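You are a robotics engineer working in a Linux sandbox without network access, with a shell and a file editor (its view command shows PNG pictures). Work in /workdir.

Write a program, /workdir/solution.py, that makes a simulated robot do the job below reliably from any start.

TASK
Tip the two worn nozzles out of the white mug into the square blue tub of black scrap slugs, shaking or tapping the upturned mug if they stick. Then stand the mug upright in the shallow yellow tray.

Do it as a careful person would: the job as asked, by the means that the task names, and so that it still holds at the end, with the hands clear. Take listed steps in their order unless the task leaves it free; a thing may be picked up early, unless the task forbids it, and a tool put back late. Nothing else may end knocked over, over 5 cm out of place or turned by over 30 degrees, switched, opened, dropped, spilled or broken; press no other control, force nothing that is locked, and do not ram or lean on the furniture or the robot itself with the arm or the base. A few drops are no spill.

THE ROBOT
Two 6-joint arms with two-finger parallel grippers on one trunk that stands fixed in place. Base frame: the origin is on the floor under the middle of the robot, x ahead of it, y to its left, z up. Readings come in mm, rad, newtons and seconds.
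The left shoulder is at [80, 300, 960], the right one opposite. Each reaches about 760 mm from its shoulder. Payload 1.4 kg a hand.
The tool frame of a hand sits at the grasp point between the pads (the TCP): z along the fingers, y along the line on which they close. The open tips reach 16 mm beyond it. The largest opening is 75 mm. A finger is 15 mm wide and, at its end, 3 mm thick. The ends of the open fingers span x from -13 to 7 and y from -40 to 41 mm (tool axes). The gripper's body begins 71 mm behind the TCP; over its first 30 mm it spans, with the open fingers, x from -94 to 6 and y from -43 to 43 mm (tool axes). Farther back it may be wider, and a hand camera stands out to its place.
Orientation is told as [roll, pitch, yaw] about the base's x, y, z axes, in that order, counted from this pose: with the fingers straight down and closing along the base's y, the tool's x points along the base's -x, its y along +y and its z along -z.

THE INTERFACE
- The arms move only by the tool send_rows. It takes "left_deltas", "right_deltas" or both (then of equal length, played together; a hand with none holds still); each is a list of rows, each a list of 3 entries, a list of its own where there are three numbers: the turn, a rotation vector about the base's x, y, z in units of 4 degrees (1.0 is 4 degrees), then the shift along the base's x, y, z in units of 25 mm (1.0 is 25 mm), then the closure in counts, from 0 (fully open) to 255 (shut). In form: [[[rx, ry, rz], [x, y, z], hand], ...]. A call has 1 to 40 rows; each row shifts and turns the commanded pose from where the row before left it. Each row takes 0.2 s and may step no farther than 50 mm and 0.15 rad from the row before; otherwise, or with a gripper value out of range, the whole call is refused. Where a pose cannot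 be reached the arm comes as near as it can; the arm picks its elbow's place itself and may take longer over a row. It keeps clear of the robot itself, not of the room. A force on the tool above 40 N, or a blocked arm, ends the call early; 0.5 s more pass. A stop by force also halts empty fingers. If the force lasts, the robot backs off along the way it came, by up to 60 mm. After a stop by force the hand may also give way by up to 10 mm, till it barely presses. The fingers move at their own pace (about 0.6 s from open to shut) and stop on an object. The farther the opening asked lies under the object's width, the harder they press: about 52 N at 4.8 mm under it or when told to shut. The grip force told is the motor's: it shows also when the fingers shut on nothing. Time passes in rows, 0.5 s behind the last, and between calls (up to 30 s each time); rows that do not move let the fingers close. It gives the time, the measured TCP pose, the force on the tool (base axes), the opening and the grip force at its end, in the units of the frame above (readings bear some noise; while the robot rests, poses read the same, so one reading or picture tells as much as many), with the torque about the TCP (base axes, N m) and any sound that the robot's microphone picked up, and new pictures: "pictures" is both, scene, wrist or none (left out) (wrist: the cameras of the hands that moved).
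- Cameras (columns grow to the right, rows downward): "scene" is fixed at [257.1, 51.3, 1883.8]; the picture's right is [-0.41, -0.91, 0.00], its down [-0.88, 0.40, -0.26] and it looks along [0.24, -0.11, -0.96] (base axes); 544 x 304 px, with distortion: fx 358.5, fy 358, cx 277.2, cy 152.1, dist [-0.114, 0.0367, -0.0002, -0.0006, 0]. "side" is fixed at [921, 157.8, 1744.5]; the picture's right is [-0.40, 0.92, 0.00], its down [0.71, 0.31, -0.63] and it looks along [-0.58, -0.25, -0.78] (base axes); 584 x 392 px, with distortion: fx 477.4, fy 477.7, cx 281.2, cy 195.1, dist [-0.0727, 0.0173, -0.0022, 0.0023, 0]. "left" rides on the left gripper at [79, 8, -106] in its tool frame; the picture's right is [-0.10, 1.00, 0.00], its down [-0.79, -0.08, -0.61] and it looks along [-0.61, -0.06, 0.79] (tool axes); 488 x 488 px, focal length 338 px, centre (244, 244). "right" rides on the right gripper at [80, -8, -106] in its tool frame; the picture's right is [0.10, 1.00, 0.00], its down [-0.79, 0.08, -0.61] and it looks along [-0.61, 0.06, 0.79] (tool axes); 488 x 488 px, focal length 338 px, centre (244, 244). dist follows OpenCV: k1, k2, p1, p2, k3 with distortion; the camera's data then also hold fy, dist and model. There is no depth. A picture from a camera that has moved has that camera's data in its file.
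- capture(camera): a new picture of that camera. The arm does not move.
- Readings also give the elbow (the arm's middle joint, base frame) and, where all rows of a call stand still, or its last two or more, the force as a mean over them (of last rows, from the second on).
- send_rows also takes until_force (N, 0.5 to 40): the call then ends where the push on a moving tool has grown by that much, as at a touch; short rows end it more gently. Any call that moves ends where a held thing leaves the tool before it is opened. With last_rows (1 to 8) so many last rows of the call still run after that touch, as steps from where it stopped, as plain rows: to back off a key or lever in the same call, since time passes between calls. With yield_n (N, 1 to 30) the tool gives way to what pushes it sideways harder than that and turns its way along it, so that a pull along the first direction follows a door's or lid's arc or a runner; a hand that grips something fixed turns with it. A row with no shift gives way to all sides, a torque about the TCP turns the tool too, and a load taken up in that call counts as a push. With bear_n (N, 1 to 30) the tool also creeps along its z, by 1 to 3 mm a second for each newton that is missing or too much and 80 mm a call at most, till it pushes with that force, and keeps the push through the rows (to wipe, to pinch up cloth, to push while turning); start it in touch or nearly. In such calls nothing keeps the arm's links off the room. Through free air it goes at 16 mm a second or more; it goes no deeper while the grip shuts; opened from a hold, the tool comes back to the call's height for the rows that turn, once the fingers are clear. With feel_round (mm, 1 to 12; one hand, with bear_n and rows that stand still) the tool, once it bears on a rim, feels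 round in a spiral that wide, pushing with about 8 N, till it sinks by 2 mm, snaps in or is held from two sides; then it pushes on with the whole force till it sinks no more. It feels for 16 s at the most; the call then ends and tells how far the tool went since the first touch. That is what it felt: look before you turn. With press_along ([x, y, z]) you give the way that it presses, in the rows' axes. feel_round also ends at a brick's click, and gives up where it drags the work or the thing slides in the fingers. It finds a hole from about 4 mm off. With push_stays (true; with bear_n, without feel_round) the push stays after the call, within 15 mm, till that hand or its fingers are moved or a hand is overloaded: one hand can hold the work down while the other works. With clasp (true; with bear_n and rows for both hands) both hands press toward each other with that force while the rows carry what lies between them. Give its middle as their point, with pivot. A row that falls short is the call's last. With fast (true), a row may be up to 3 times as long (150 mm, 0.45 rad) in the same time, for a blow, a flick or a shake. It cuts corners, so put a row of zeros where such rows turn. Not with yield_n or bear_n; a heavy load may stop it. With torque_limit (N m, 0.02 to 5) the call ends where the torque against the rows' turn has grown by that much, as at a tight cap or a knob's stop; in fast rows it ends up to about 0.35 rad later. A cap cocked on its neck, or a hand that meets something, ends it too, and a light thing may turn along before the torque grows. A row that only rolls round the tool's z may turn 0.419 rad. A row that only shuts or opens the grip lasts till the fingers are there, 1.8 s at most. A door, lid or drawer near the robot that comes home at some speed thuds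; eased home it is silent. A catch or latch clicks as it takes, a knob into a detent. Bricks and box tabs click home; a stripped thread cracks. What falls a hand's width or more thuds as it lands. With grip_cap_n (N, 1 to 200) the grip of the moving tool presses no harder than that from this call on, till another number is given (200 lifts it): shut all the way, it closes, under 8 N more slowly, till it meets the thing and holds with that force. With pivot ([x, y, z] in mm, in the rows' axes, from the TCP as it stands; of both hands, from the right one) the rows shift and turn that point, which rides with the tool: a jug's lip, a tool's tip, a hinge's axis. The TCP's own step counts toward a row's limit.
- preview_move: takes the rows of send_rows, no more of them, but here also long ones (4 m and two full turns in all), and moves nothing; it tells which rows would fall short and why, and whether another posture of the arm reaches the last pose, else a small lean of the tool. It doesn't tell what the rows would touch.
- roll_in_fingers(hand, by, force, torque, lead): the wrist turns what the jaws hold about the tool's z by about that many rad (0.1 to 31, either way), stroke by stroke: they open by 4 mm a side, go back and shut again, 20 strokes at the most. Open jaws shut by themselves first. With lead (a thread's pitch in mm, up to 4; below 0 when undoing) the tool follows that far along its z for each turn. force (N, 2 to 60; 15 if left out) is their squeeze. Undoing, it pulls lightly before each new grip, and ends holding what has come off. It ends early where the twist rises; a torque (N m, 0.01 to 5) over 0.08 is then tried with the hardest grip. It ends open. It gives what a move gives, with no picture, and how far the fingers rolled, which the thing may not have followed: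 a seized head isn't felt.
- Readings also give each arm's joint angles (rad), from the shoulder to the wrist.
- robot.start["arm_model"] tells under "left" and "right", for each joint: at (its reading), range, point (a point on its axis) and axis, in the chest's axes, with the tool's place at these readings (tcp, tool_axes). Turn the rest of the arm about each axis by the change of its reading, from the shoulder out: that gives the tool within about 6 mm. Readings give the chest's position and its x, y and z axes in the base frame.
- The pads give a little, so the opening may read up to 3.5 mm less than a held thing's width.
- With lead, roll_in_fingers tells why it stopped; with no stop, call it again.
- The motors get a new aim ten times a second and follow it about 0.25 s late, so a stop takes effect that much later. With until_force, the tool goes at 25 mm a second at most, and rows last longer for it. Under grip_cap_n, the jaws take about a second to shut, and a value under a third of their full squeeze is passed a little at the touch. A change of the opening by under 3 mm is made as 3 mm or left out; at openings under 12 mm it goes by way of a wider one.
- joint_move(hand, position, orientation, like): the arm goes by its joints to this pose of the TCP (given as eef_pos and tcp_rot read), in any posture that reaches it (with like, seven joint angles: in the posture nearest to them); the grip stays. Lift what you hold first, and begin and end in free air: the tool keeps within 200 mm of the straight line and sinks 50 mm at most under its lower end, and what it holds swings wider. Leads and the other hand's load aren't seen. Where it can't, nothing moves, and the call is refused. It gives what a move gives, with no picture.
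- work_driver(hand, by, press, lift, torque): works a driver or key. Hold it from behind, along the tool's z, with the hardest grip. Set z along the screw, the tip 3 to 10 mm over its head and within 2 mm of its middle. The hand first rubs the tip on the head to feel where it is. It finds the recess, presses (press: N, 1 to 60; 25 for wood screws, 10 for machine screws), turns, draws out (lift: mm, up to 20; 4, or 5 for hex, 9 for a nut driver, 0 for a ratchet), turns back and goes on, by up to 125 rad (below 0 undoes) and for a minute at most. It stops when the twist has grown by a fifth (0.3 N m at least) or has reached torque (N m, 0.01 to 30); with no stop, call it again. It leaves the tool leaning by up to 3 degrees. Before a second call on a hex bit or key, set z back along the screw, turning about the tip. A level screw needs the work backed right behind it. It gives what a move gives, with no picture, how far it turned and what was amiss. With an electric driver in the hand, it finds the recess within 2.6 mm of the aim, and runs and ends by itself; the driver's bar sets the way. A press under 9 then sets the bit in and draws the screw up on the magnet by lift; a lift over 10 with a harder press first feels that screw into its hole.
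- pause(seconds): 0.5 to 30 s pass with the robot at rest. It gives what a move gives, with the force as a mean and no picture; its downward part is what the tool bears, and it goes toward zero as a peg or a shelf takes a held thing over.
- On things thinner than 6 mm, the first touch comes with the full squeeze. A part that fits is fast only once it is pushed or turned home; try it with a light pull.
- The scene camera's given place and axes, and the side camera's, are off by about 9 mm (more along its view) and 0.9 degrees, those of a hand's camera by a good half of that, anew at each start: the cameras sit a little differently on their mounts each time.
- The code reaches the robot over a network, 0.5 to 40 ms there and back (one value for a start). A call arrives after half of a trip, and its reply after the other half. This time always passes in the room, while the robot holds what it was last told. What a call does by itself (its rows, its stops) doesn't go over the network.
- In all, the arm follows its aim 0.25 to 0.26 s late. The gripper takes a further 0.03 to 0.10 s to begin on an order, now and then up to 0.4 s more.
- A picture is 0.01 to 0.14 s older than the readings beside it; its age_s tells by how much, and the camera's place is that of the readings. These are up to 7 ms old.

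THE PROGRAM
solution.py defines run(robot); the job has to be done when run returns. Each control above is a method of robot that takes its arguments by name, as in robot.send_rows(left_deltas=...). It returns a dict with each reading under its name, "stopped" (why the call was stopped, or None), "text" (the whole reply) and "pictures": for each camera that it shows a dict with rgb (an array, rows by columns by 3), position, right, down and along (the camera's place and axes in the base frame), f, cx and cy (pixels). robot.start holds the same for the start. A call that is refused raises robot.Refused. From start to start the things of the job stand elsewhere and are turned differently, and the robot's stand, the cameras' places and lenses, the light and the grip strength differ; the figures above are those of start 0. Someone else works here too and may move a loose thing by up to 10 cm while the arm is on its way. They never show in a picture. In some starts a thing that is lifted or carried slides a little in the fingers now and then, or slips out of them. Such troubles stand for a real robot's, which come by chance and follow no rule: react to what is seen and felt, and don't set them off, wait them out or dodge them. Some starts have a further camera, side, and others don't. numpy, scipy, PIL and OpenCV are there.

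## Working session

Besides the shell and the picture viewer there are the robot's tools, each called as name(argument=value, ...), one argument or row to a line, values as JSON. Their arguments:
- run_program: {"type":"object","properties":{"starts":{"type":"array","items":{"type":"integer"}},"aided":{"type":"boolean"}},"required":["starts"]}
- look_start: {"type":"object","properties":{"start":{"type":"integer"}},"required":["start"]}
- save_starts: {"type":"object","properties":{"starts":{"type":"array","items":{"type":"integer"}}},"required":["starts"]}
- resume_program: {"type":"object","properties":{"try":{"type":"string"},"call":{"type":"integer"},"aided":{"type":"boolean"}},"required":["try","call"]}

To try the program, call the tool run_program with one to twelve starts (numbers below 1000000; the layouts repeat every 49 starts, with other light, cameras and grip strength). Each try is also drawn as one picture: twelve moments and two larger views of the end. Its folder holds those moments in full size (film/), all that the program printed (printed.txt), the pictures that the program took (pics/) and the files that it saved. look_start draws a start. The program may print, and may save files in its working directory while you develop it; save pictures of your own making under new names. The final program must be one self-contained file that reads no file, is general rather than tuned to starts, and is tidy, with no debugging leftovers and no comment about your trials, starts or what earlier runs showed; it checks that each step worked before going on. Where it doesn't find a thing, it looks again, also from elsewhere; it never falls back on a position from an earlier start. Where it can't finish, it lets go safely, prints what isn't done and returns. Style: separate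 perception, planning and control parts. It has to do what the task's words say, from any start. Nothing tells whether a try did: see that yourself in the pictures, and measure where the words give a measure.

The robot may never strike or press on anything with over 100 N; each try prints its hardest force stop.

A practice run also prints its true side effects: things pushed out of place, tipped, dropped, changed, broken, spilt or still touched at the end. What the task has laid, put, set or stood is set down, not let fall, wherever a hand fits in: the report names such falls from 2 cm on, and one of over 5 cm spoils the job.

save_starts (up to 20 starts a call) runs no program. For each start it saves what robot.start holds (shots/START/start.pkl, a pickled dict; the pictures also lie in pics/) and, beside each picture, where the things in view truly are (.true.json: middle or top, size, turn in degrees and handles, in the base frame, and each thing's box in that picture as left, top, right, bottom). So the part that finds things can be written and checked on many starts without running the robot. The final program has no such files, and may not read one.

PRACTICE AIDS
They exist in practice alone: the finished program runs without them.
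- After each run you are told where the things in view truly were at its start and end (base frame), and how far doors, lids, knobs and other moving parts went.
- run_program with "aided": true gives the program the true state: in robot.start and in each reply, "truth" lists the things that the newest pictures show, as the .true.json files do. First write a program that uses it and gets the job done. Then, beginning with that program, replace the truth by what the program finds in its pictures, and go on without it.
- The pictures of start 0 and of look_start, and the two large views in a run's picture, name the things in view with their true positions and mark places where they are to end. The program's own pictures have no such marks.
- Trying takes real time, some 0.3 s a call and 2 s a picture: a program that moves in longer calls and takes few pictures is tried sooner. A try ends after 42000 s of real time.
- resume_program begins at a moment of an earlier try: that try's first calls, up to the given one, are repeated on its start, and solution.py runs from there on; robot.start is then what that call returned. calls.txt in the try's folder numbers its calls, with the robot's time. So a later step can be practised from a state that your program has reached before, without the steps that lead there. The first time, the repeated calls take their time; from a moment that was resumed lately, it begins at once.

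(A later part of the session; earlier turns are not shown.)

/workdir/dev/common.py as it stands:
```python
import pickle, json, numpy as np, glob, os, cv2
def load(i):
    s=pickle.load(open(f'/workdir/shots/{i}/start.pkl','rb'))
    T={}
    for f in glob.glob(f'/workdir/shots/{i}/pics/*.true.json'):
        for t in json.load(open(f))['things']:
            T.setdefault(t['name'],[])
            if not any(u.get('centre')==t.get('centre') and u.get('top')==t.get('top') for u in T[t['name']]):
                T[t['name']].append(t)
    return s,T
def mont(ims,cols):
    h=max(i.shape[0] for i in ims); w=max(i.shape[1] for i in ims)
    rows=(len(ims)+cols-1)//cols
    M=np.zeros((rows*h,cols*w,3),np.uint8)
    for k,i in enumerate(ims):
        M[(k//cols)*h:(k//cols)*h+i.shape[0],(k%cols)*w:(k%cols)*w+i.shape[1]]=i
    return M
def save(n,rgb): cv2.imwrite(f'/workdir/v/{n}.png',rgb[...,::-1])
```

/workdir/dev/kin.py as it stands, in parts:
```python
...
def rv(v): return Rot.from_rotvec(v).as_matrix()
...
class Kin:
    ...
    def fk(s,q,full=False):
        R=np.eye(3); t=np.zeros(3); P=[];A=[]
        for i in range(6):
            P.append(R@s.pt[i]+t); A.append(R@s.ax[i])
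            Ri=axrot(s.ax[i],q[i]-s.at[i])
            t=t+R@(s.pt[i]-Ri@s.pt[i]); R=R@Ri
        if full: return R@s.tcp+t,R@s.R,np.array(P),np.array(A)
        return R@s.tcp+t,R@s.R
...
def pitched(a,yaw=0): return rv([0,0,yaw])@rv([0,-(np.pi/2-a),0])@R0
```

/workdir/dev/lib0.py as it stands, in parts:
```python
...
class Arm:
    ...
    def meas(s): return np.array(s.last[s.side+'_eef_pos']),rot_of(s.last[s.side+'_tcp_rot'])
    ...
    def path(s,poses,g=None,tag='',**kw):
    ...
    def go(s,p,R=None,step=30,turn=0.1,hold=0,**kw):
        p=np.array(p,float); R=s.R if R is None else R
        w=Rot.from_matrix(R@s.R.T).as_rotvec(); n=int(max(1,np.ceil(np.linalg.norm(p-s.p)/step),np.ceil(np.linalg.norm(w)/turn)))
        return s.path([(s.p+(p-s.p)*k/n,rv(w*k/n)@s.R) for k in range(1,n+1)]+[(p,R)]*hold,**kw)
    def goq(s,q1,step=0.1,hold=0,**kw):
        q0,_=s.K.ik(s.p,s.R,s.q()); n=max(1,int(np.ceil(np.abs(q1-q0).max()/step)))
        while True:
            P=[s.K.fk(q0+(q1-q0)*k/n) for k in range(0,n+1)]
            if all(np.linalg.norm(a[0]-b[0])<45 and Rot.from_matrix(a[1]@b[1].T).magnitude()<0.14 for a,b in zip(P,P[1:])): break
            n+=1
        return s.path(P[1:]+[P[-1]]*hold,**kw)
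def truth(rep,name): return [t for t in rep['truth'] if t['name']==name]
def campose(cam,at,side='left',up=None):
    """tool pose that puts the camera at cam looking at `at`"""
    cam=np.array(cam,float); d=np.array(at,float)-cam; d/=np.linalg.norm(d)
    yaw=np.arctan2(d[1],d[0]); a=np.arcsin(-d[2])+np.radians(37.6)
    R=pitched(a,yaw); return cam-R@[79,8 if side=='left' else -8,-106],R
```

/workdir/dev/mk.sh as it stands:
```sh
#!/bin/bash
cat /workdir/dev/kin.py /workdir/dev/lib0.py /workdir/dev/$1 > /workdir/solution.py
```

run_program(
  starts=[0],
  aided=true,
)

```text
start 0: the program ran to its end; ended at 14 s after 10 calls; force stops 0; side effects: none; picture: runs/003_start0/film.png
truly, at the start (base frame, mm): mug middle [502.0, 170.0, 907.0], turned 180.0 degrees; slug tub middle [558.0, -151.0, 895.0], turned 79.0 degrees; flush nozzle middle [535.0, 170.0, 877.0], turned -90.0 degrees; flush nozzle middle [505.0, 170.0, 877.0], turned -90.0 degrees; count tray top [531.0, 41.0, 864.0], turned -91.0 degrees; round slug middle [537.0, -173.0, 871.0], turned -176.0 degrees; hexagon slug middle [563.0, -196.0, 871.0], turned -106.0 degrees; star slug middle [518.0, -145.0, 871.0], turned -104.0 degrees; square slug middle [566.0, -151.0, 871.0], turned -117.0 degrees; spline slug middle [591.0, -178.0, 885.0], turned 140.0 degrees; clover slug middle [593.0, -178.0, 871.0], turned 147.0 degrees; oval slug middle [546.0, -120.0, 871.0], turned -14.0 degrees; wire cutter three length handwheel middle [327.0, 90.0, 787.0], turned to 0.0 degrees (shut 0.0, open 360.0); cross slug middle [602.0, -145.0, 871.0], turned -8.0 degrees; round slug middle [581.0, -114.0, 871.0], turned 14.0 degrees; counting tray middle [531.0, 41.0, 875.0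], turned -91.0 degrees
truly, at the end (base frame, mm): mug middle [502.0, 170.0, 907.0], turned 180.0 degrees; slug tub middle [558.0, -151.0, 895.0], turned 79.0 degrees; flush nozzle middle [535.0, 170.0, 877.0], turned -90.0 degrees; flush nozzle middle [505.0, 170.0, 877.0], turned -90.0 degrees; count tray top [531.0, 41.0, 864.0], turned -91.0 degrees; counting tray middle [531.0, 41.0, 875.0], turned -91.0 degrees; wire cutter three length handwheel middle [327.0, 90.0, 787.0], turned to 0.0 degrees (shut 0.0, open 360.0); oval slug middle [546.0, -120.0, 871.0], turned -14.0 degrees; star slug middle [518.0, -145.0, 871.0], turned -104.0 degrees; round slug middle [581.0, -114.0, 871.0], turned 14.0 degrees; round slug middle [537.0, -173.0, 871.0], turned -176.0 degrees; square slug middle [566.0, -151.0, 871.0], turned -117.0 degrees; cross slug middle [602.0, -145.0, 871.0], turned -8.0 degrees; spline slug middle [591.0, -178.0, 885.0], turned 140.0 degrees; hexagon slug middle [563.0, -196.0, 871.0], turned -106.0 degrees; clover slug middle [593.0, -178.0, 871.0], turned 147.0 degrees
truly, parts that move: wire cutter three length handwheel turns from 0 (shut) to 360 (open) degrees: 0 at the start, 0 to 0 on the way, 0 at the end; wire cutter three toggle clamp turns from 0 (shut) to 72 (open) degrees: -0 at the start, -0 to -0 on the way, -0 at the end
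, 'chest axes', 'truth', 'pictures', 'arm_model'])
up left t 1.3 cmd [ 397.  303. 1006.] err [-3.7 -0.5 -3.4] [0.  0.5 0. ] q [-0. 25. 69. 86. 90. -0.] F [-5.4, 0.8, -3.1] M [-0.02, -0.07, -0.03] gap 75.1 0.0 None []
still left t 2.6 cmd [ 397.  303. 1006.] err [-3.6 -0.4 -3.3] [-0.   0.4 -0. ] q [-0. 25. 69. 86. 90. -0.] F [-2.7, 1.1, -2.4] M [-0.01, -0.01, -0.02] gap 75.1 0.2 None []
still left t 4.0 cmd [ 397.  303. 1006.] err [-3.6 -0.4 -3.3] [-0.   0.4 -0. ] q [-0. 25. 69. 86. 90. -0.] F [-1.4, 0.9, -1.5] M [-0.07, 0.0, -0.04] gap 75.1 0.1 None []
up right t 5.5 cmd [ 397. -303. 1024.] err [ -0.4  -0.2 -13.3] [-0.  -0.4 -0.1] q [-0. 25. 67. 88. 90. -0.] F [1.7, 0.2, 0.7] M [-0.05, 0.01, 0.05] gap 75.1 0.1 None []
look1 left t 6.8 cmd [ 426.  162. 1016.] err [-8.8 36.2 -3.6] [-0.4  1.  -0.2] q [14. 31. 58. 88. 91. 14.] F [-9.6, 2.6, -5.2] M [-0.06, 0.0, -0.04] gap 75.1 0.1 None []
clock: 6.8
left_eef_pos: [416.9, 198.2, 1012.5]
left_tcp_rot: [-0.007, -0.068, -0.003]
left_wrist_force: [-9.6, 2.6, -5.2]
left_moment: [-0.06, 0.0, -0.04]
left_finger_gap: 75.1
left_finger_force: 0.1
left_joint angles: [0.253, 0.534, 0.0, 1.004, 1.536, 1.581, 0.25]
left_elbow: [209.1, 260.8, 1187.1]
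left hand out of reach, approached as far as the arm can: row 4 (row 4: joint 4 at its end (1 is at the shoulder); short by 11.0 mm and 0.0 rad)
right_eef_pos: [396.5, -304.2, 1010.8]
right_tcp_rot: [-0.007, -0.007, -0.003]
right_wrist_force: [-0.9, 1.1, -0.7]
right_moment: [0.0, -0.03, 0.0]
right_finger_gap: 75.1
right_finger_force: 0.1
right_joint angles: [-0.009, 0.44, 0.0, 1.162, 1.534, 1.578, -0.005]
right_elbow: [192.0, -301.0, 1199.0]
left joints allow a turn about the tool's z of: [2.443, -1.745]
chest position: [-0.1, -0.1, 960.0]
chest axes: [[1.0, 0.0, 0.0], [0.0, 1.0, 0.0], [0.0, 0.0, 1.0]]
look2 left t 7.9 cmd [450. 162. 955.] err [-8.2 38.8 -6.2] [-0.2  1.4  0.2] q [15. 18. 90. 52. 95. 14.] F [8.0, -3.2, 2.5] M [0.03, 0.11, 0.08] gap 75.1 0.1 None []
pre left t 9.8 cmd [388. 170. 960.] err [-7.9 36.9 -4.5] [-0.4  1.2 -0. ] q [ 25. -22. 145.   0. 111.  14.] F [4.2, -0.7, 1.5] M [-0.02, 0.07, -0.06] gap 75.1 0.1 None []
rlook right t 13.5 cmd [410.  28. 967.] err [ -3.4  -4.1 -11.5] [ 0.1  0.2 -0.7] q [ 37.  25.  83.  41.  64. -37.] F [-0.8, -1.0, -0.6] M [-0.13, 0.08, -0.06] gap 75.1 0.1 None []
pre2 left t 14.4 cmd [423. 170. 935.] err [-14.1  37.1  -8.3] [ 0.1  1.4 -0.1] q [ 22. -11. 145. -11. 109.  12.] F [-3.8, 0.7, 0.8] M [0.02, 0.09, 0.05] gap 75.1 0.0 None []
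```

```bash
cd /workdir/dev; ls ../runs/003_start0 ../runs/003_start0/pics; cat ../runs/003_start0/calls.txt; cat > m.py <<'EOF'
import sys
from common import *
d=glob.glob(f'/workdir/runs/{sys.argv[1]}*')[0]; cols=int(sys.argv[2]); sc=float(sys.argv[3])
fs=[]
for pat in sys.argv[4:]: fs+=sorted(glob.glob(f'{d}/{pat}'))
ims=[]
for f in fs:
    im=cv2.imread(f)[...,::-1].copy(); im=cv2.resize(im,None,fx=sc,fy=sc,interpolation=cv2.INTER_AREA if sc<1 else cv2.INTER_CUBIC); cv2.putText(im,os.path.basename(f)[:-4],(2,14),0,0.5,(255,255,0),1); ims.append(im)
save('m',mont(ims,cols))
EOF
python3 m.py 003 3 1 'pics/00[1-9]*left.png' 'pics/0*right.png'
```

```text
../runs/003_start0:
calls.txt
film
film.png
pics
printed.txt
solution.py

../runs/003_start0/pics:
000_left.json
000_left.png
000_right.json
000_right.png
000_scene.json
000_scene.png
000_side.json
000_side.png
006_left.json
006_left.png
006_scene.json
006_scene.png
007_left.json
007_left.png
008_left.json
008_left.png
009_right.json
009_right.png
011_left.json
011_left.png
011_scene.json
011_scene.png
012_right.json
012_right.png
1 1.3 s send_rows
2 2.6 s send_rows
3 4.0 s send_rows
4 5.5 s send_rows
5 6.8 s send_rows
6 7.9 s send_rows
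7 9.8 s send_rows
8 13.5 s send_rows
9 14.4 s send_rows
10 14.4 s capture
```

View /workdir/v/m.png

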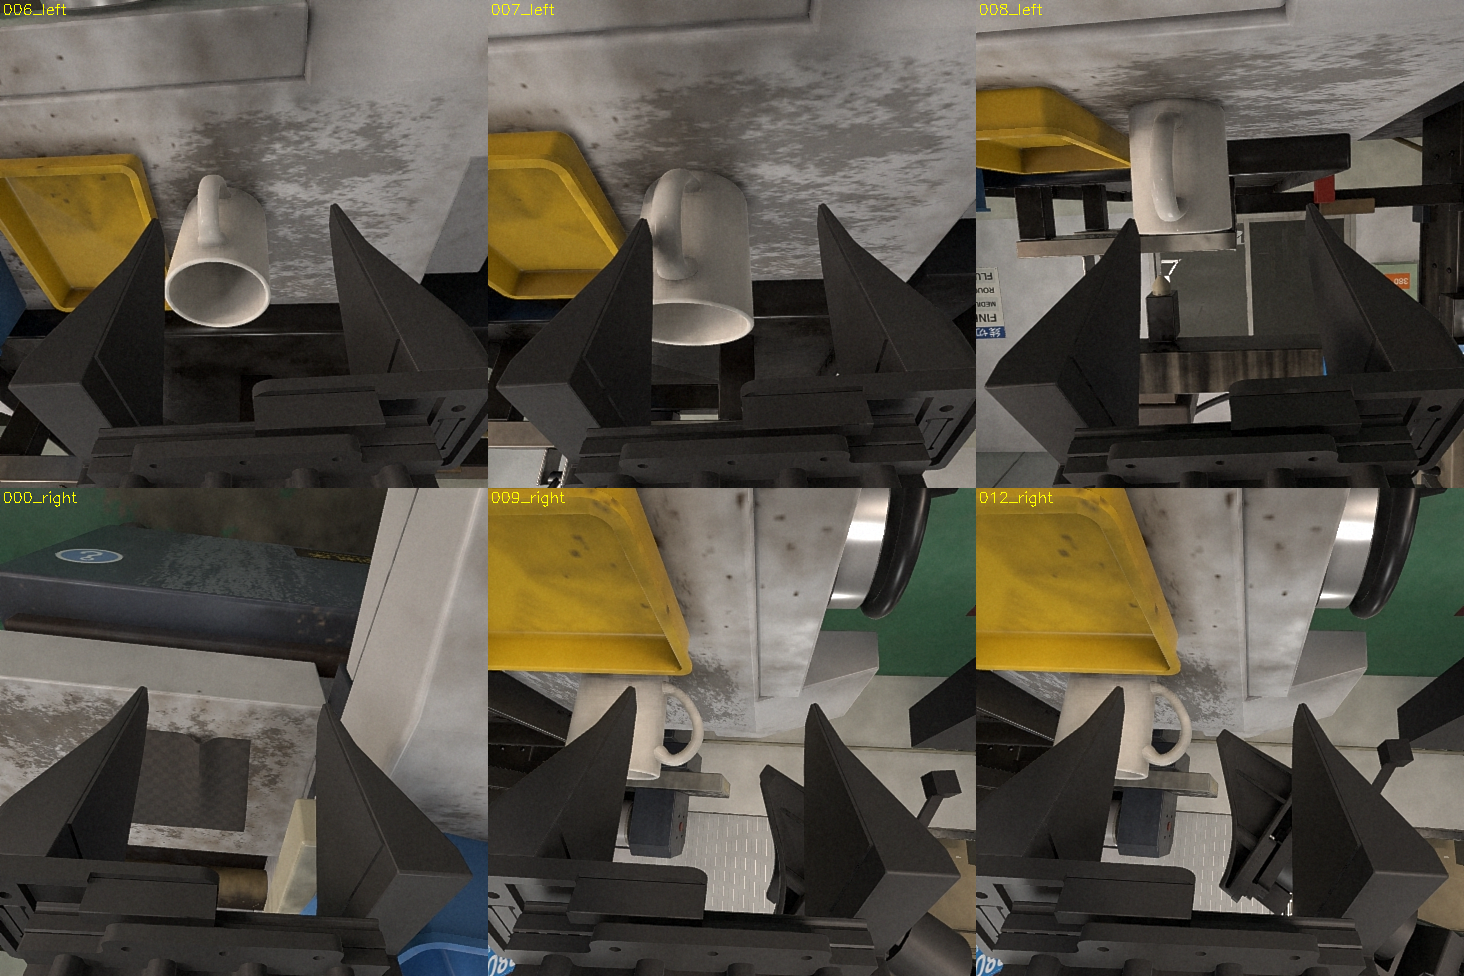

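```bash
cd /workdir/dev; python3 - <<'EOF'
from common import *
d='/workdir/runs/003_start0/pics/'
def c(f,x0,y0,w,s):
    im=cv2.imread(d+f)[y0:y0+w,x0:x0+w,::-1]; im=cv2.resize(im,None,fx=s,fy=s,interpolation=cv2.INTER_CUBIC)[::-1,::-1]; return np.clip(255*(im/255.)**0.7,0,255).astype(np.uint8)
save('m',mont([c('012_right.png',100,160,280,2.5),c('011_left.png',80,20,280,2.5)],2))
EOF
```

```text
(no output)
```

View /workdir/v/m.png

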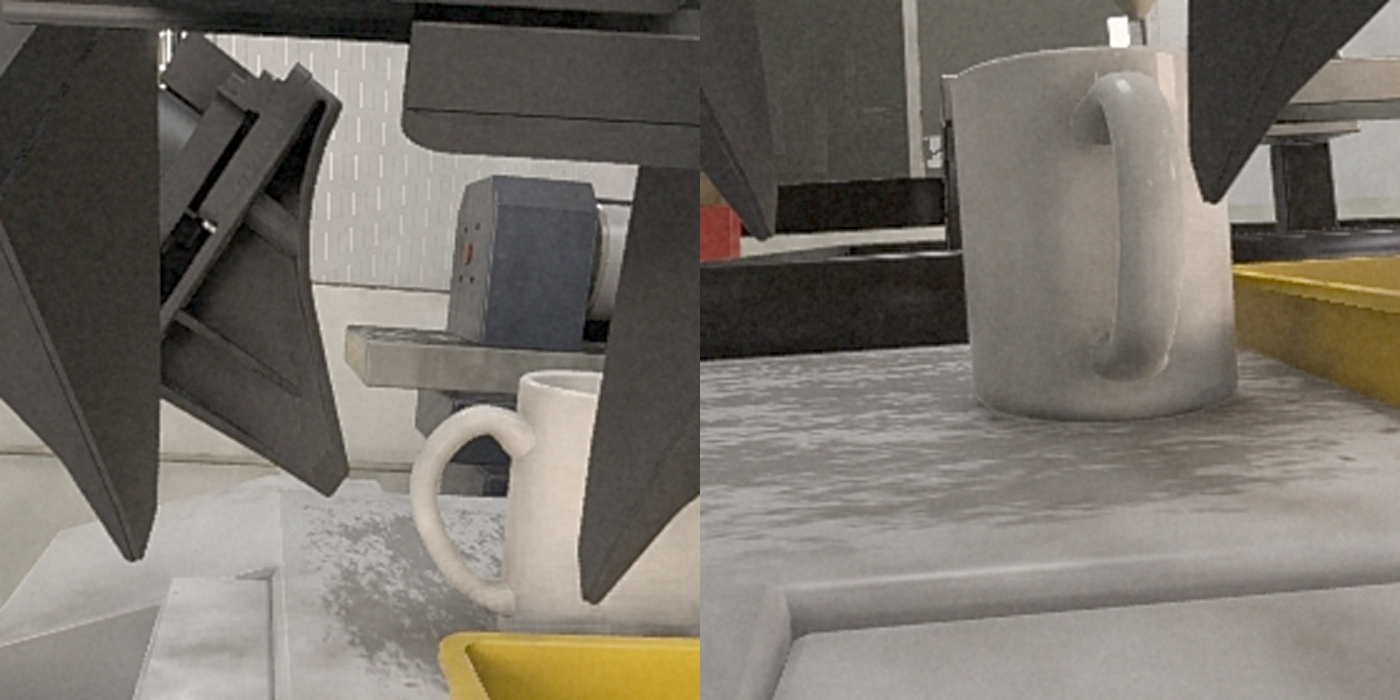

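```bash
cd /workdir/dev; cat >> lib0.py <<'EOF'
def settle(A,p,R,n=2,**kw):
    for i in range(n):
        pm,Rm=A.meas()
        A.go(A.p+(p-pm),R@Rm.T@A.R,hold=1,**(kw if i==n-1 else {}))
def show(rep):
    for t in rep.get('truth',[]):
        if t['name'] in('mug','flush nozzle'): print('     ',t['name'],t['centre'],'yaw',t['yaw'],'tilt',t['tilt'],t.get('handles'))
    x=[l for l in rep['text'].split('\n') if not l.startswith(('left_','right_','chest','clock','truth'))]
    if x: print('     ',x)
def lipof(K,q,up,mouth):
    p,R,P,A=K.fk(q,True); u=R@up
    d=np.array([0,0,-1.])+u[2]*u; d/=np.linalg.norm(d)+0.15
    return p+R@mouth+39*d,u,P,A
def solve_lip(K,q,up,mouth,tgt):
    q=q.copy()
    for it in range(40):
        lip,u,P,A=lipof(K,q,up,mouth); e=tgt-lip
        if np.abs(e).max()<.3: break
        J=np.cross(A[:3],lip-P[:3]).T
        dq=np.linalg.solve(J.T@J+100*np.eye(3),J.T@e); q[:3]=np.clip(q[:3]+dq*min(1,.3/np.abs(dq).max()),K.rng[:3,0]+.05,K.rng[:3,1]-.05)
    return q,np.abs(e).max()
EOF
cat > x2.py <<'EOF'
def run(robot):
    L=Arm(robot,'left'); Rr=Arm(robot,'right')
    m=truth(robot.start,'mug')[0]; h=np.array(m['handles'][0]); c=h+[73,0,0]
    tub=np.array(truth(robot.start,'slug tub')[0]['centre'])
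    L.go(L.p+[0,0,100],tag='up'); Rr.go(Rr.p+[0,0,110],tag='up')
    a=np.radians(30); Rg=pitched(a)
    L.go(h+[-50,0,50],Rg,tag='pre')
    Rr.go(*campose([450,-110,1060],h+[0,0,70],'right'),tag='rlook',pictures='wrist')
    g=h+[6,0,5]
    L.go(g+[-15,0,20],Rg); settle(L,g,Rg,tag='at',pictures='wrist'); robot.capture(camera='right')
    show(L.go(L.p,g=255,hold=5,tag='shut',pictures='both')); robot.capture(camera='right')
    show(L.go(L.p+[0,0,50],step=15,tag='lift',pictures='both')); robot.capture(camera='right')
    show(L.go(L.p+[0,0,60],step=15,tag='lift',pictures='both'))
    Rr.go([330,-400,1000],pitched(np.radians(70),0.3),tag='away')
    up=Rg.T@[0,0,1.]; mouth=Rg.T@(c+[0,0,40]-g)
    q0=L.q(); K=L.K
    qe=np.radians([60,60,60,-60,130,112])
    qs=q0.copy(); qs[3:]=np.radians([-20,130,20])
    qs,e=solve_lip(K,qs,up,mouth,np.r_[tub[:2],1080]); print(e)
    show(L.goq(qs,tag='over',pictures='scene'))
    for f in (0.4,0.6,0.8,0.9,1.0):
        q=L.q(); q[3:]=qs[3:]+(qe[3:]-qs[3:])*f
        q,e=solve_lip(K,q,up,mouth,np.r_[tub[:2],1060-50*f]); print(e,'tilt',np.degrees(np.arccos(lipof(K,q,up,mouth)[1][2])))
        show(L.goq(q,hold=2,tag='pour',pictures='both'))
    robot.capture(camera='side')
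EOF
./mk.sh x2.py
```

```text
(no output)
```

run_program(
  starts=[0],
  aided=true,
)

```text
start 0: the program ran to its end; ended at 31 s after 21 calls; force stops 0; side effects: mug tipped; mug is still touched; picture: runs/004_start0/film.png
truly, at the start (base frame, mm): mug middle [502.0, 170.0, 907.0], turned 180.0 degrees; slug tub middle [558.0, -151.0, 895.0], turned 79.0 degrees; flush nozzle middle [535.0, 170.0, 877.0], turned -90.0 degrees; flush nozzle middle [505.0, 170.0, 877.0], turned -90.0 degrees; count tray top [531.0, 41.0, 864.0], turned -91.0 degrees; round slug middle [537.0, -173.0, 871.0], turned -176.0 degrees; hexagon slug middle [563.0, -196.0, 871.0], turned -106.0 degrees; star slug middle [518.0, -145.0, 871.0], turned -104.0 degrees; square slug middle [566.0, -151.0, 871.0], turned -117.0 degrees; spline slug middle [591.0, -178.0, 885.0], turned 140.0 degrees; clover slug middle [593.0, -178.0, 871.0], turned 147.0 degrees; oval slug middle [546.0, -120.0, 871.0], turned -14.0 degrees; wire cutter three length handwheel middle [327.0, 90.0, 787.0], turned to 0.0 degrees (shut 0.0, open 360.0); cross slug middle [602.0, -145.0, 871.0], turned -8.0 degrees; round slug middle [581.0, -114.0, 871.0], turned 14.0 degrees; counting tray middle [531.0, 41.0, 875.0], turned -91.0 degrees
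truly, at the end (base frame, mm): mug middle [549.0, -202.0, 1029.0], turned -170.0 degrees; slug tub middle [558.0, -151.0, 895.0], turned 79.0 degrees; flush nozzle middle [560.0, -93.0, 874.0], turned 23.0 degrees; flush nozzle middle [515.0, -97.0, 873.0], turned -123.0 degrees; count tray top [531.0, 41.0, 864.0], turned -91.0 degrees; round slug middle [537.0, -173.0, 871.0], turned -176.0 degrees; star slug middle [518.0, -145.0, 871.0], turned -104.0 degrees; hexagon slug middle [563.0, -196.0, 871.0], turned -106.0 degrees; spline slug middle [591.0, -178.0, 885.0], turned 140.0 degrees; square slug middle [566.0, -151.0, 871.0], turned -117.0 degrees; oval slug middle [546.0, -118.0, 871.0], turned -13.0 degrees; clover slug middle [593.0, -178.0, 871.0], turned 147.0 degrees; round slug middle [581.0, -114.0, 871.0], turned 14.0 degrees; cross slug middle [602.0, -145.0, 871.0], turned -8.0 degrees; counting tray middle [531.0, 41.0, 875.0], turned -91.0 degrees; wire cutter three toggle clamp middle [766.0, -40.0, 1092.0], turned to -0.0 degrees (shut 0.0, open 72.0)
truly, parts that move: wire cutter three length handwheel turns from 0 (shut) to 360 (open) degrees: 0 at the start, 0 to 0 on the way, 0 at the end; wire cutter three toggle clamp turns from 0 (shut) to 72 (open) degrees: -0 at the start, -0 to -0 on the way, -0 at the end; wire cutter three clamp arm turns from 0 (shut) to 72 (open) degrees: 1 at the start, 1 to 1 on the way, 1 at the end
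967.0]]
      flush nozzle [608.0, -188.0, 954.0] yaw -104.0 tilt 21 None
      flush nozzle [582.0, -185.0, 946.0] yaw -100.0 tilt 21 None
      ["left joints allow a turn about the tool's z of: [2.269, -1.571]"]
0.059577320993071226 tilt 63.301868266407546
pour left t 25.3 cmd [ 511. -207. 1035.] err [  1.6   4.6 -35.9] [ 6.8  3.8 -0.2] q [ 55.  48.  78. -30. 129.  56.] F [-0.8, 0.4, -0.5] M [0.2, 0.24, 0.0] gap 13.9 52.0 None []
      mug [566.0, -217.0, 985.0] yaw -173.0 tilt 54 [[512.0, -217.0, 978.0]]
      flush nozzle [571.0, -240.0, 966.0] yaw -97.0 tilt 54 None
      ["left joints allow a turn about the tool's z of: [2.967, -1.047]"]
0.004074296253406828 tilt 82.57401627117981
pour left t 27.0 cmd [ 505. -206. 1048.] err [  0.4   1.3 -41.5] [ 7.1  4.  -0.1] q [ 55.  47.  83. -39. 130.  74.] F [-0.2, 2.1, -0.9] M [0.14, 0.21, -0.01] gap 13.9 52.1 None []
      mug [559.0, -220.0, 997.0] yaw -169.0 tilt 74 [[505.0, -223.0, 993.0]]
      flush nozzle [565.0, -246.0, 982.0] yaw -95.0 tilt 76 None
      ["left joints allow a turn about the tool's z of: [3.316, -0.698]"]
0.0020903588058445166 tilt 101.79181168976821
pour left t 28.7 cmd [ 500. -195. 1059.] err [  1.6  -3.6 -38.2] [ 6.7  3.8 -0.2] q [ 55.  48.  87. -46. 130.  93.] F [-2.6, 3.8, 0.5] M [0.09, 0.15, -0.04] gap 13.9 52.0 None []
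      mug [554.0, -215.0, 1016.0] yaw -167.0 tilt 93 [[500.0, -219.0, 1016.0]]
      flush nozzle [560.0, -245.0, 1011.0] yaw 79.0 tilt 96 None
      ["left joints allow a turn about the tool's z of: [3.665, -0.349]"]
0.14482555760059768 tilt 111.29716072414398
pour left t 30.0 cmd [ 499. -187. 1062.] err [  1.7  -5.1 -36.4] [ 7.   3.9 -0.1] q [ 55.  48.  89. -50. 130. 102.] F [0.4, 0.4, -1.0] M [0.17, 0.2, -0.01] gap 13.9 51.7 None []
      mug [552.0, -210.0, 1022.0] yaw -168.0 tilt 103 [[498.0, -213.0, 1025.0]]
      flush nozzle [557.0, -240.0, 1023.0] yaw 80.0 tilt 105 None
      ["left joints allow a turn about the tool's z of: [3.665, -0.175]"]
0.21325450939980328 tilt 120.69921981166976
pour left t 31.4 cmd [ 497. -178. 1063.] err [  1.1  -6.3 -33.2] [ 6.5  3.8 -0.2] q [ 54.  48.  91. -54. 130. 111.] F [2.5, -3.6, -2.6] M [0.14, 0.16, -0.03] gap 13.9 52.1 None []
      mug [549.0, -202.0, 1029.0] yaw -170.0 tilt 113 [[495.0, -204.0, 1033.0]]
      flush nozzle [560.0, -93.0, 874.0] yaw 23.0 tilt 0 None
      flush nozzle [515.0, -96.0, 873.0] yaw -123.0 tilt 126 None
      ["left joints allow a turn about the tool's z of: [3.84, 0.0]", 'heard: thud, thud']
```

```bash
cd /workdir/dev; head -c 4500 ../runs/004_start0/printed.txt | cut -c1-260; ls ../runs/004_start0/pics/*.png | xargs -n1 basename | tr '\n' ' '; python3 m.py 004 4 0.8 'pics/00[5-9]*left.png' 'pics/01[0-2]*left.png' 'pics/00[1-9]*right.png' 'pics/01*right.png'  'pics/0[1-9]*side.png'
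```

```text
up left t 1.4 cmd [397. 303. 986.] err [-3.6 -0.7 -7.2] [-0.   1.2 -0. ] q [-0. 25. 75. 81. 90. -0.] F [-4.7, 1.1, -3.3] M [-0.01, -0.07, -0.05] gap 75.1 0.0 None []
up right t 2.6 cmd [ 397. -303.  994.] err [-1.1 -0.2 -1.5] [ 0.   0.3 -0.1] q [-0. 25. 71. 84. 90. -0.] F [-1.7, 0.0, -2.2] M [0.0, -0.09, -0.01] gap 75.1 0.1 None []
pre left t 5.4 cmd [398. 170. 965.] err [ 3.   0.6 -2. ] [0.1 0.4 0.1] q [ 31. -14. 138.  -0. 116.  17.] F [1.1, 0.1, 1.5] M [-0.02, 0.1, -0.06] gap 75.1 0.0 None []
rlook right t 9.4 cmd [ 441.   17. 1024.] err [ 1.6 -3.   3.2] [ 0.  -0.2 -0.5] q [ 33.  41.  41.  75.  59. -51.] F [2.0, 1.9, 2.2] M [-0.14, 0.06, -0.09] gap 75.1 0.0 None []
 left t 10.3 cmd [439. 170. 940.] err [-3.1  0.8 -2.7] [0.3 0.5 0.1] q [ 27.  -3. 136. -10. 113.  14.] F [-3.3, 0.0, 0.7] M [0.03, 0.11, 0.11] gap 75.1 0.0 None []
 left t 11.2 cmd [457. 169. 923.] err [-3.6 -1.5 -3.7] [0.3 0.6 0.4] q [ 26.   3. 136. -16. 113.  14.] F [-3.3, 1.9, 0.7] M [0.04, 0.09, 0.02] gap 75.1 0.0 None []
at left t 12.1 cmd [458. 172. 924.] err [-2.5 -1.7 -4.4] [0.2 0.8 0.3] q [ 25.   3. 136. -16. 112.  13.] F [-2.4, 0.4, -0.2] M [-0.01, 0.04, 0.04] gap 75.1 0.0 None []
shut left t 14.2 cmd [458. 172. 924.] err [-0.2 -2.1 -2.2] [-0.   0.2 -0. ] q [ 25.   3. 136. -16. 111.  13.] F [-2.7, 0.7, 0.6] M [0.08, 0.07, -0.03] gap 13.0 52.0 None []
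      mug [502.0, 170.0, 908.0] yaw -179.0 tilt 1 [[449.0, 170.0, 916.0]]
      flush nozzle [535.0, 170.0, 877.0] yaw -89.0 tilt 1 None
      flush nozzle [505.0, 170.0, 877.0] yaw -89.0 tilt 1 None
      ["left joints allow a turn about the tool's z of: [2.269, -1.745]"]
lift left t 15.6 cmd [458. 172. 974.] err [-11.7   2.9 -24.8] [ 1.8  4.5 -0.1] q [ 25.  -2. 129.  -1. 111.  13.] F [-0.1, 0.4, -5.7] M [-0.02, -0.04, 0.01] gap 13.9 52.0 None []
      mug [486.0, 174.0, 912.0] yaw 179.0 tilt 6 [[434.0, 175.0, 925.0]]
      flush nozzle [519.0, 171.0, 878.0] yaw -93.0 tilt 6 None
      flush nozzle [486.0, 174.0, 882.0] yaw -91.0 tilt 6 None
      ["left joints allow a turn about the tool's z of: [2.269, -1.745]"]
lift left t 16.9 cmd [ 458.  172. 1034.] err [-14.2   3.8 -30.1] [ 2.4  6.  -0.4] q [ 25.  -6. 119.  15. 111.  13.] F [2.5, -2.2, -6.3] M [-0.04, 0.06, 0.04] gap 13.9 51.7 None []
      mug [482.0, 175.0, 965.0] yaw 179.0 tilt 7 [[430.0, 176.0, 980.0]]
      flush nozzle [514.0, 172.0, 930.0] yaw -94.0 tilt 7 None
      flush nozzle [481.0, 175.0, 934.0] yaw -91.0 tilt 7 None
      ["left joints allow a turn about the tool's z of: [2.269, -1.745]"]
away right t 20.4 cmd [ 330. -400. 1000.] err [ 2.9 -2.5  0.5] [-0.  -0.8  0.2] q [-23.  -3. 103.  64.  77. -38.] F [-1.8, 2.5, -1.5] M [0.05, -0.02, -0.03] gap 75.1 0.0 None []
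0.21280326946447303
over left t 22.9 cmd [ 529. -176. 1037.] err [ -5.4  10.2 -40.8] [ 6.1  4.8 -0.9] q [ 53.  45.  73. -15. 129.  20.] F [-7.3, 11.1, -4.0] M [0.08, 0.16, -0.07] gap 13.9 51.6 None []
      mug [575.0, -179.0, 976.0] yaw 171.0 tilt 21 [[523.0, -169.0, 967.0]]
      flush nozzle [608.0, -188.0, 954.0] yaw -104.0 tilt 21 None
      flush nozzle [582.0, -185.0, 946.0] yaw -100.0 tilt 21 None
      ["left joints allow a turn about the tool's z of: [2.269, -1.571]"]
0.059577320993071226 tilt 63.301868266407546
pour left t 25.3 cmd [ 511. -207. 1035.] err [  1.6   4.6 -35.9] [ 6.8  3.8 -0.2] q [ 55.  48.  78. -30. 129.  56.] F [-0.8, 0.4, -0.5] M [0.2, 0.24, 0.0] gap 13.9 52.0 None []
      mug [566.0, -217.0, 985.0] yaw -173.0 tilt 54 [[512.0, -217.0, 978.0]]
      flush nozzle [571.0, -240.0, 966.0] yaw -97.0 tilt 54 None
      ["left joints allow a turn about the tool's z of: [2.967, -1.047]"]
0.004074296253406828 tilt 82.57401627117981
pour left t 27.0 cmd [ 505. -206. 1048.] err [  0.4   1.3 -41.5] [ 7.1  4.  -0.1] q [ 55.  47.  83. -39. 130.  74.] F [-0.2, 2.1, -0.9] M [0.14, 0.21, -0.01] gap 13.9 52.1 None []
      mug [559.0, -220.0, 997.0] yaw -169.0 tilt 74 [[505.0, -223.0, 993.0]]
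      flush nozzle [565.0, -246.0, 982.0] yaw -95.0 tilt 76 None
      ["left joints allow a turn about the tool's z of: [3.316, -0.698]"]
0.0020903588058445166 tilt 101.79181168976821
pour left t 28.7 cmd [ 500. -195. 1059.] err [  1.6  -3.6 -38.2] [ 6.7  3.8 -0.2] q [ 55.  48.  87. -46. 130.  93.] F [-2.6, 3.8, 0.5] M [0.09, 0.15, -0.04] gap 13.9 52.0 None []
      mug [554.0, -215.0, 1016.0] yaw -167.0 tilt 93 [[500.0, -219.0, 1016.0]]
      flush nozzle [560.0, -245.0, 1011.0] yaw 79.0 tilt 96 None
      ["left joints allow a turn about the tool's z of: [3.665, -0.34
000_left.png 000_right.png 000_scene.png 000_side.png 005_right.png 009_left.png 010_right.png 011_left.png 011_scene.png 012_right.png 013_left.png 013_scene.png 014_right.png 015_left.png 015_scene.png 017_scene.png 018_left.png 018_scene.png 019_left.png 019_scene.png 020_left.png 020_scene.png 021_left.png 021_scene.png 022_left.png 022_scene.png 023_side.png 
```

View /workdir/v/m.png

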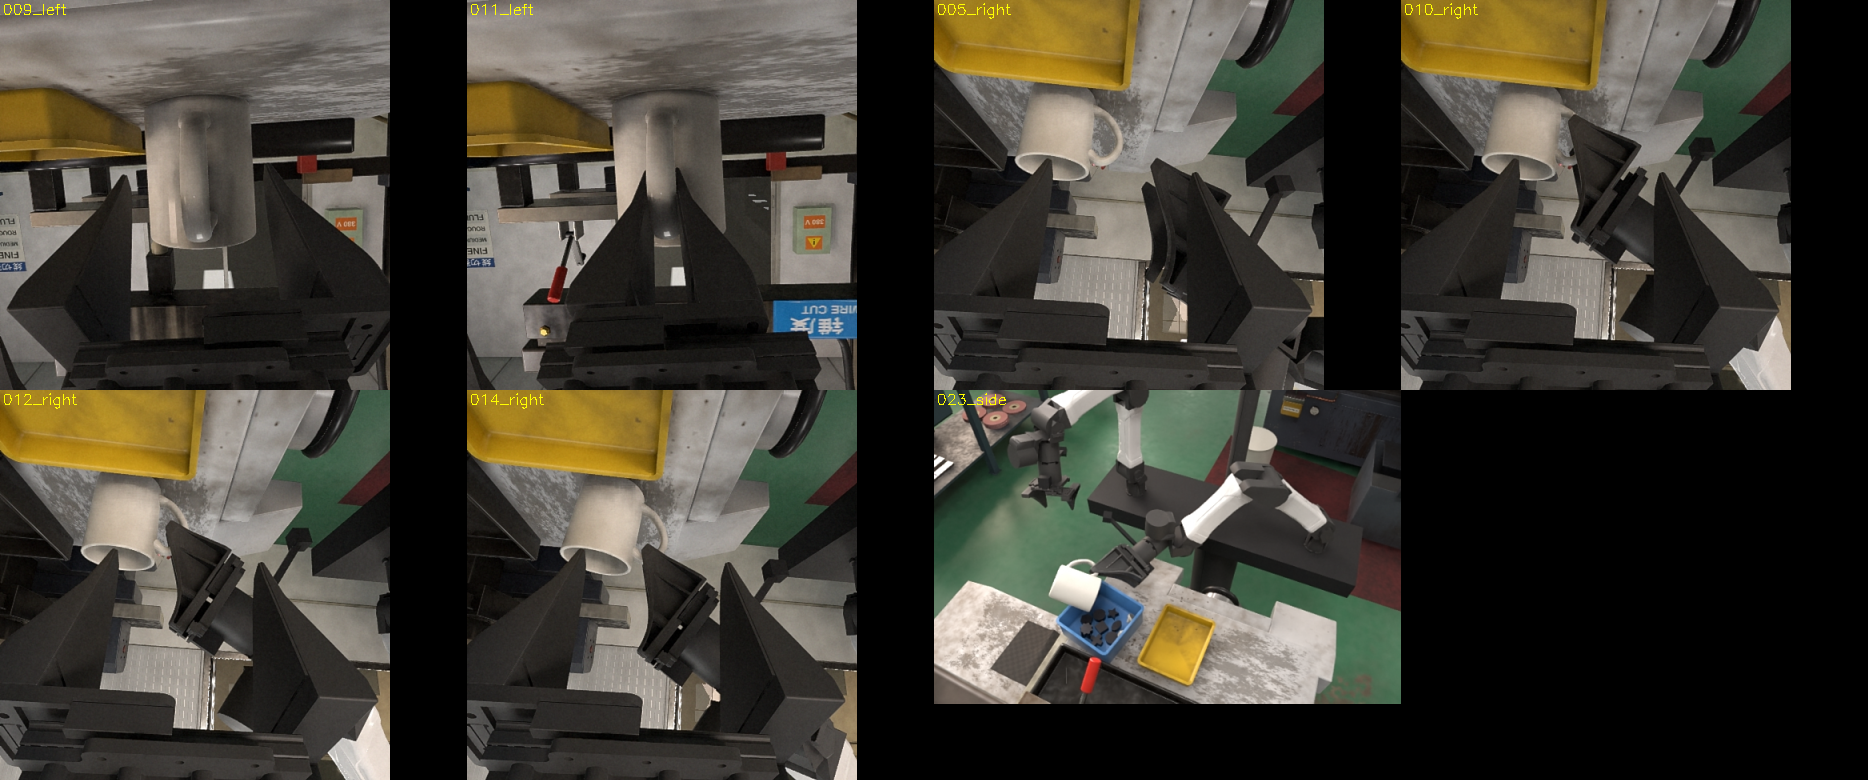

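```bash
cd /workdir/dev; python3 m.py 004 3 1 'pics/01[1358]*left.png' 'pics/02[02]*left.png'
```

```text
(no output)
```

View /workdir/v/m.png

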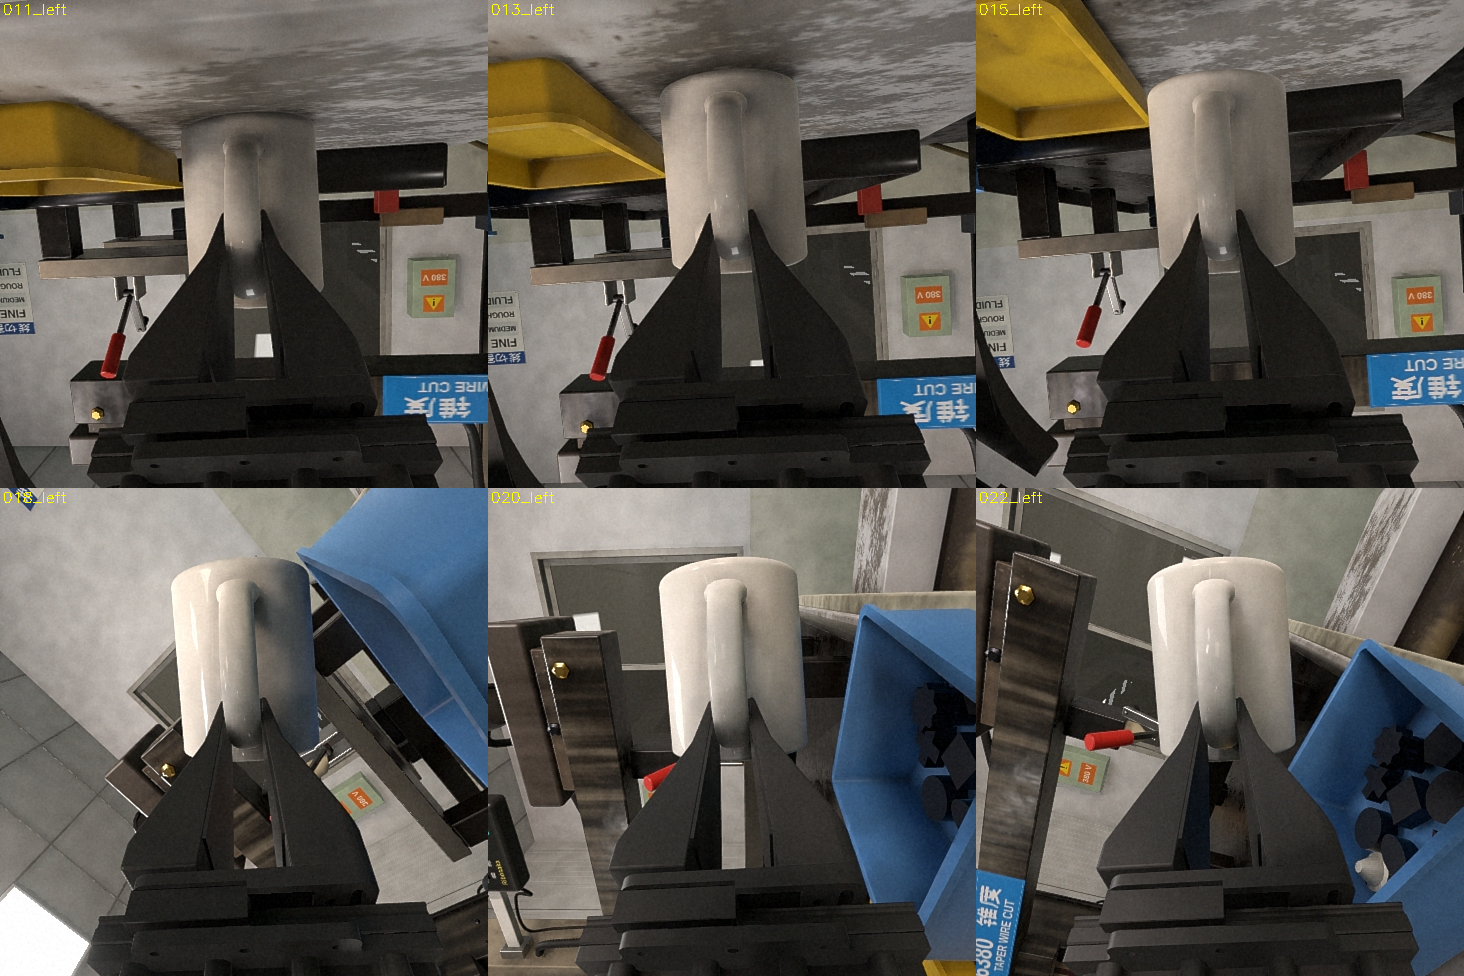

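```bash
cd /workdir/dev; cat > f.py <<'EOF'
from common import *
from kin import *
from scipy.optimize import least_squares
from scipy.ndimage import map_coordinates, gaussian_filter
d='/workdir/runs/004_start0/pics/005_right'
im=cv2.imread(d+'.png')[...,::-1]; c=json.load(open(d+'.json'))
Rc=np.array([c['right'],c['down'],c['along']]); P=np.array(c['position'])
C=np.array([521,170,860.])
def proj(X,x):
    Y=((X-C)@rv(x[3:]).T+C+x[:3]-P)@Rc.T
    return Y[:,:2]/Y[:,2:]*c['f']+[c['cx']-.5,c['cy']-.5]
t=np.linspace(0,2*np.pi,60)
def ring(r,z): return C+np.c_[r*np.cos(t),r*np.sin(t),z+0*t]
S=6;x0,y0=85,90
big=cv2.resize(im[y0:y0+150,x0:x0+170],None,fx=S,fy=S,interpolation=cv2.INTER_CUBIC)
for gx in range(90,255,10): cv2.putText(big,str(gx),(int((gx-x0+.5)*S)-10,12),0,0.35,(255,0,0),1); big[:, int((gx-x0+.5)*S)][::6]=(255,0,0)
for gy in range(100,240,10): cv2.putText(big,str(gy),(0,int((gy-y0+.5)*S)),0,0.35,(255,0,0),1); big[int((gy-y0+.5)*S)][::6]=(255,0,0)
for u in proj(ring(39,95),np.zeros(6)): cv2.circle(big,tuple(((u-[x0,y0]+.5)*S).astype(int).tolist()),2,(0,255,0),-1)
save('m',big)
EOF
python3 f.py
```

```text
(no output)
```

View /workdir/v/m.png

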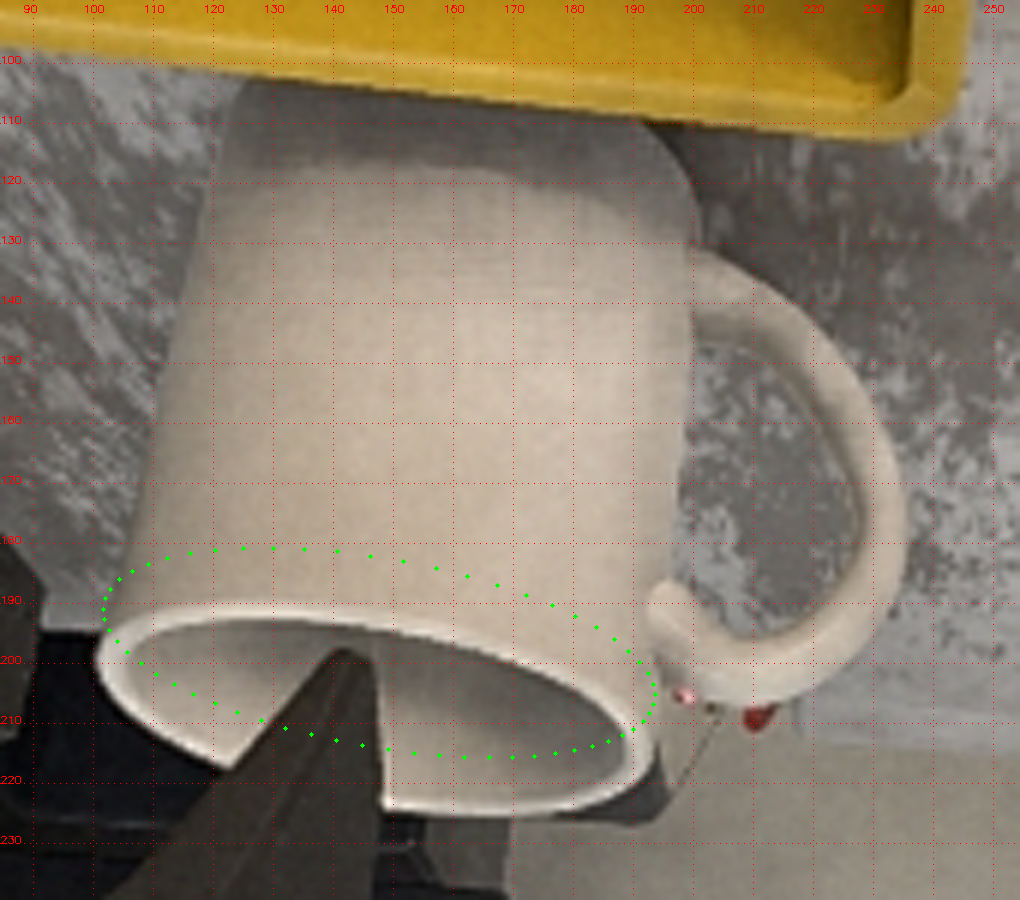

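```bash
cd /workdir/dev; cat >> f.py <<'EOF'
rimpts=np.array([(100.5,199.5),(110,192),(125,189.8),(150,192.2),(170,197.7),(185,204.5),(193,213),(187,222),(170,225.3),(150,224.6),(122,217.6),(108,209.5)])
sil=np.array([(119,125),(113.5,150),(107.5,178),(200,148),(197.5,170),(196,185)])
def res(x):
    tt=np.linspace(0,2*np.pi,1500); U=proj(C+np.c_[39*np.cos(tt),39*np.sin(tt),94+0*tt],x)
    r=[np.linalg.norm(U-p,axis=1).min() for p in rimpts]
    for p in sil:
        dd=Rc.T@np.r_[(p-[c['cx']-.5,c['cy']-.5])/c['f'],1]; ax=rv(x[3:])@[0,0,1]; n=np.cross(dd,ax); n/=np.linalg.norm(n)
        r.append((abs(n@(C+x[:3]-P))-39)*1.1)
    return np.r_[r,x[3:]*5]
x=least_squares(res,np.array([0,0,7,0,0,0.]),diff_step=None,x_scale=[1,1,1,.01,.01,.01]).x; print(x,res(x).round(1))
for p in [(202,138),(210,139.5),(218,145),(225,154),(230,165),(231.5,176),(230,187),(224,196),(217,200.5),(210,202),(202,199),(196,192),(235.3,176),(227.5,176)]:
    dd=rv(x[3:]).T@Rc.T@np.r_[(np.array(p)-[c['cx']-.5,c['cy']-.5])/c['f'],1]; o=rv(x[3:]).T@(P-C-x[:3]); X=o-dd*o[1]/dd[1]; print(p,X.round(1))
EOF
python3 f.py
```

```text
[4.67176229e-01 1.17510725e+01 7.42442202e+00 5.00939118e-02
 7.23045043e-03 1.53811450e-03] [ 1.5  0.3  0.1  0.4  0.4  0.4  1.1  0.1  0.4  0.1  0.3  0.1 -0.7 -0.6
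 -0.7 -0.7 -0.4  0.   0.3  0.   0. ]
(202, 138) [-39.4   0.   13.6]
(210, 139.5) [-47.2   0.   14.4]
(218, 145) [-55.5   0.   19.6]
(225, 154) [-63.2   0.   28.8]
(230, 165) [-68.9   0.   40.2]
(231.5, 176) [-71.3   0.   51.8]
(230, 187) [-70.8   0.   63.4]
(224, 196) [-66.1   0.   73.2]
(217, 200.5) [-60.1   0.   78.5]
(210, 202) [-53.8   0.   80.6]
(202, 199) [-46.3   0.   78.4]
(196, 192) [-40.1   0.   71.9]
(235.3, 176) [-74.9   0.   51.4]
(227.5, 176) [-67.5   0.   52.2]
```

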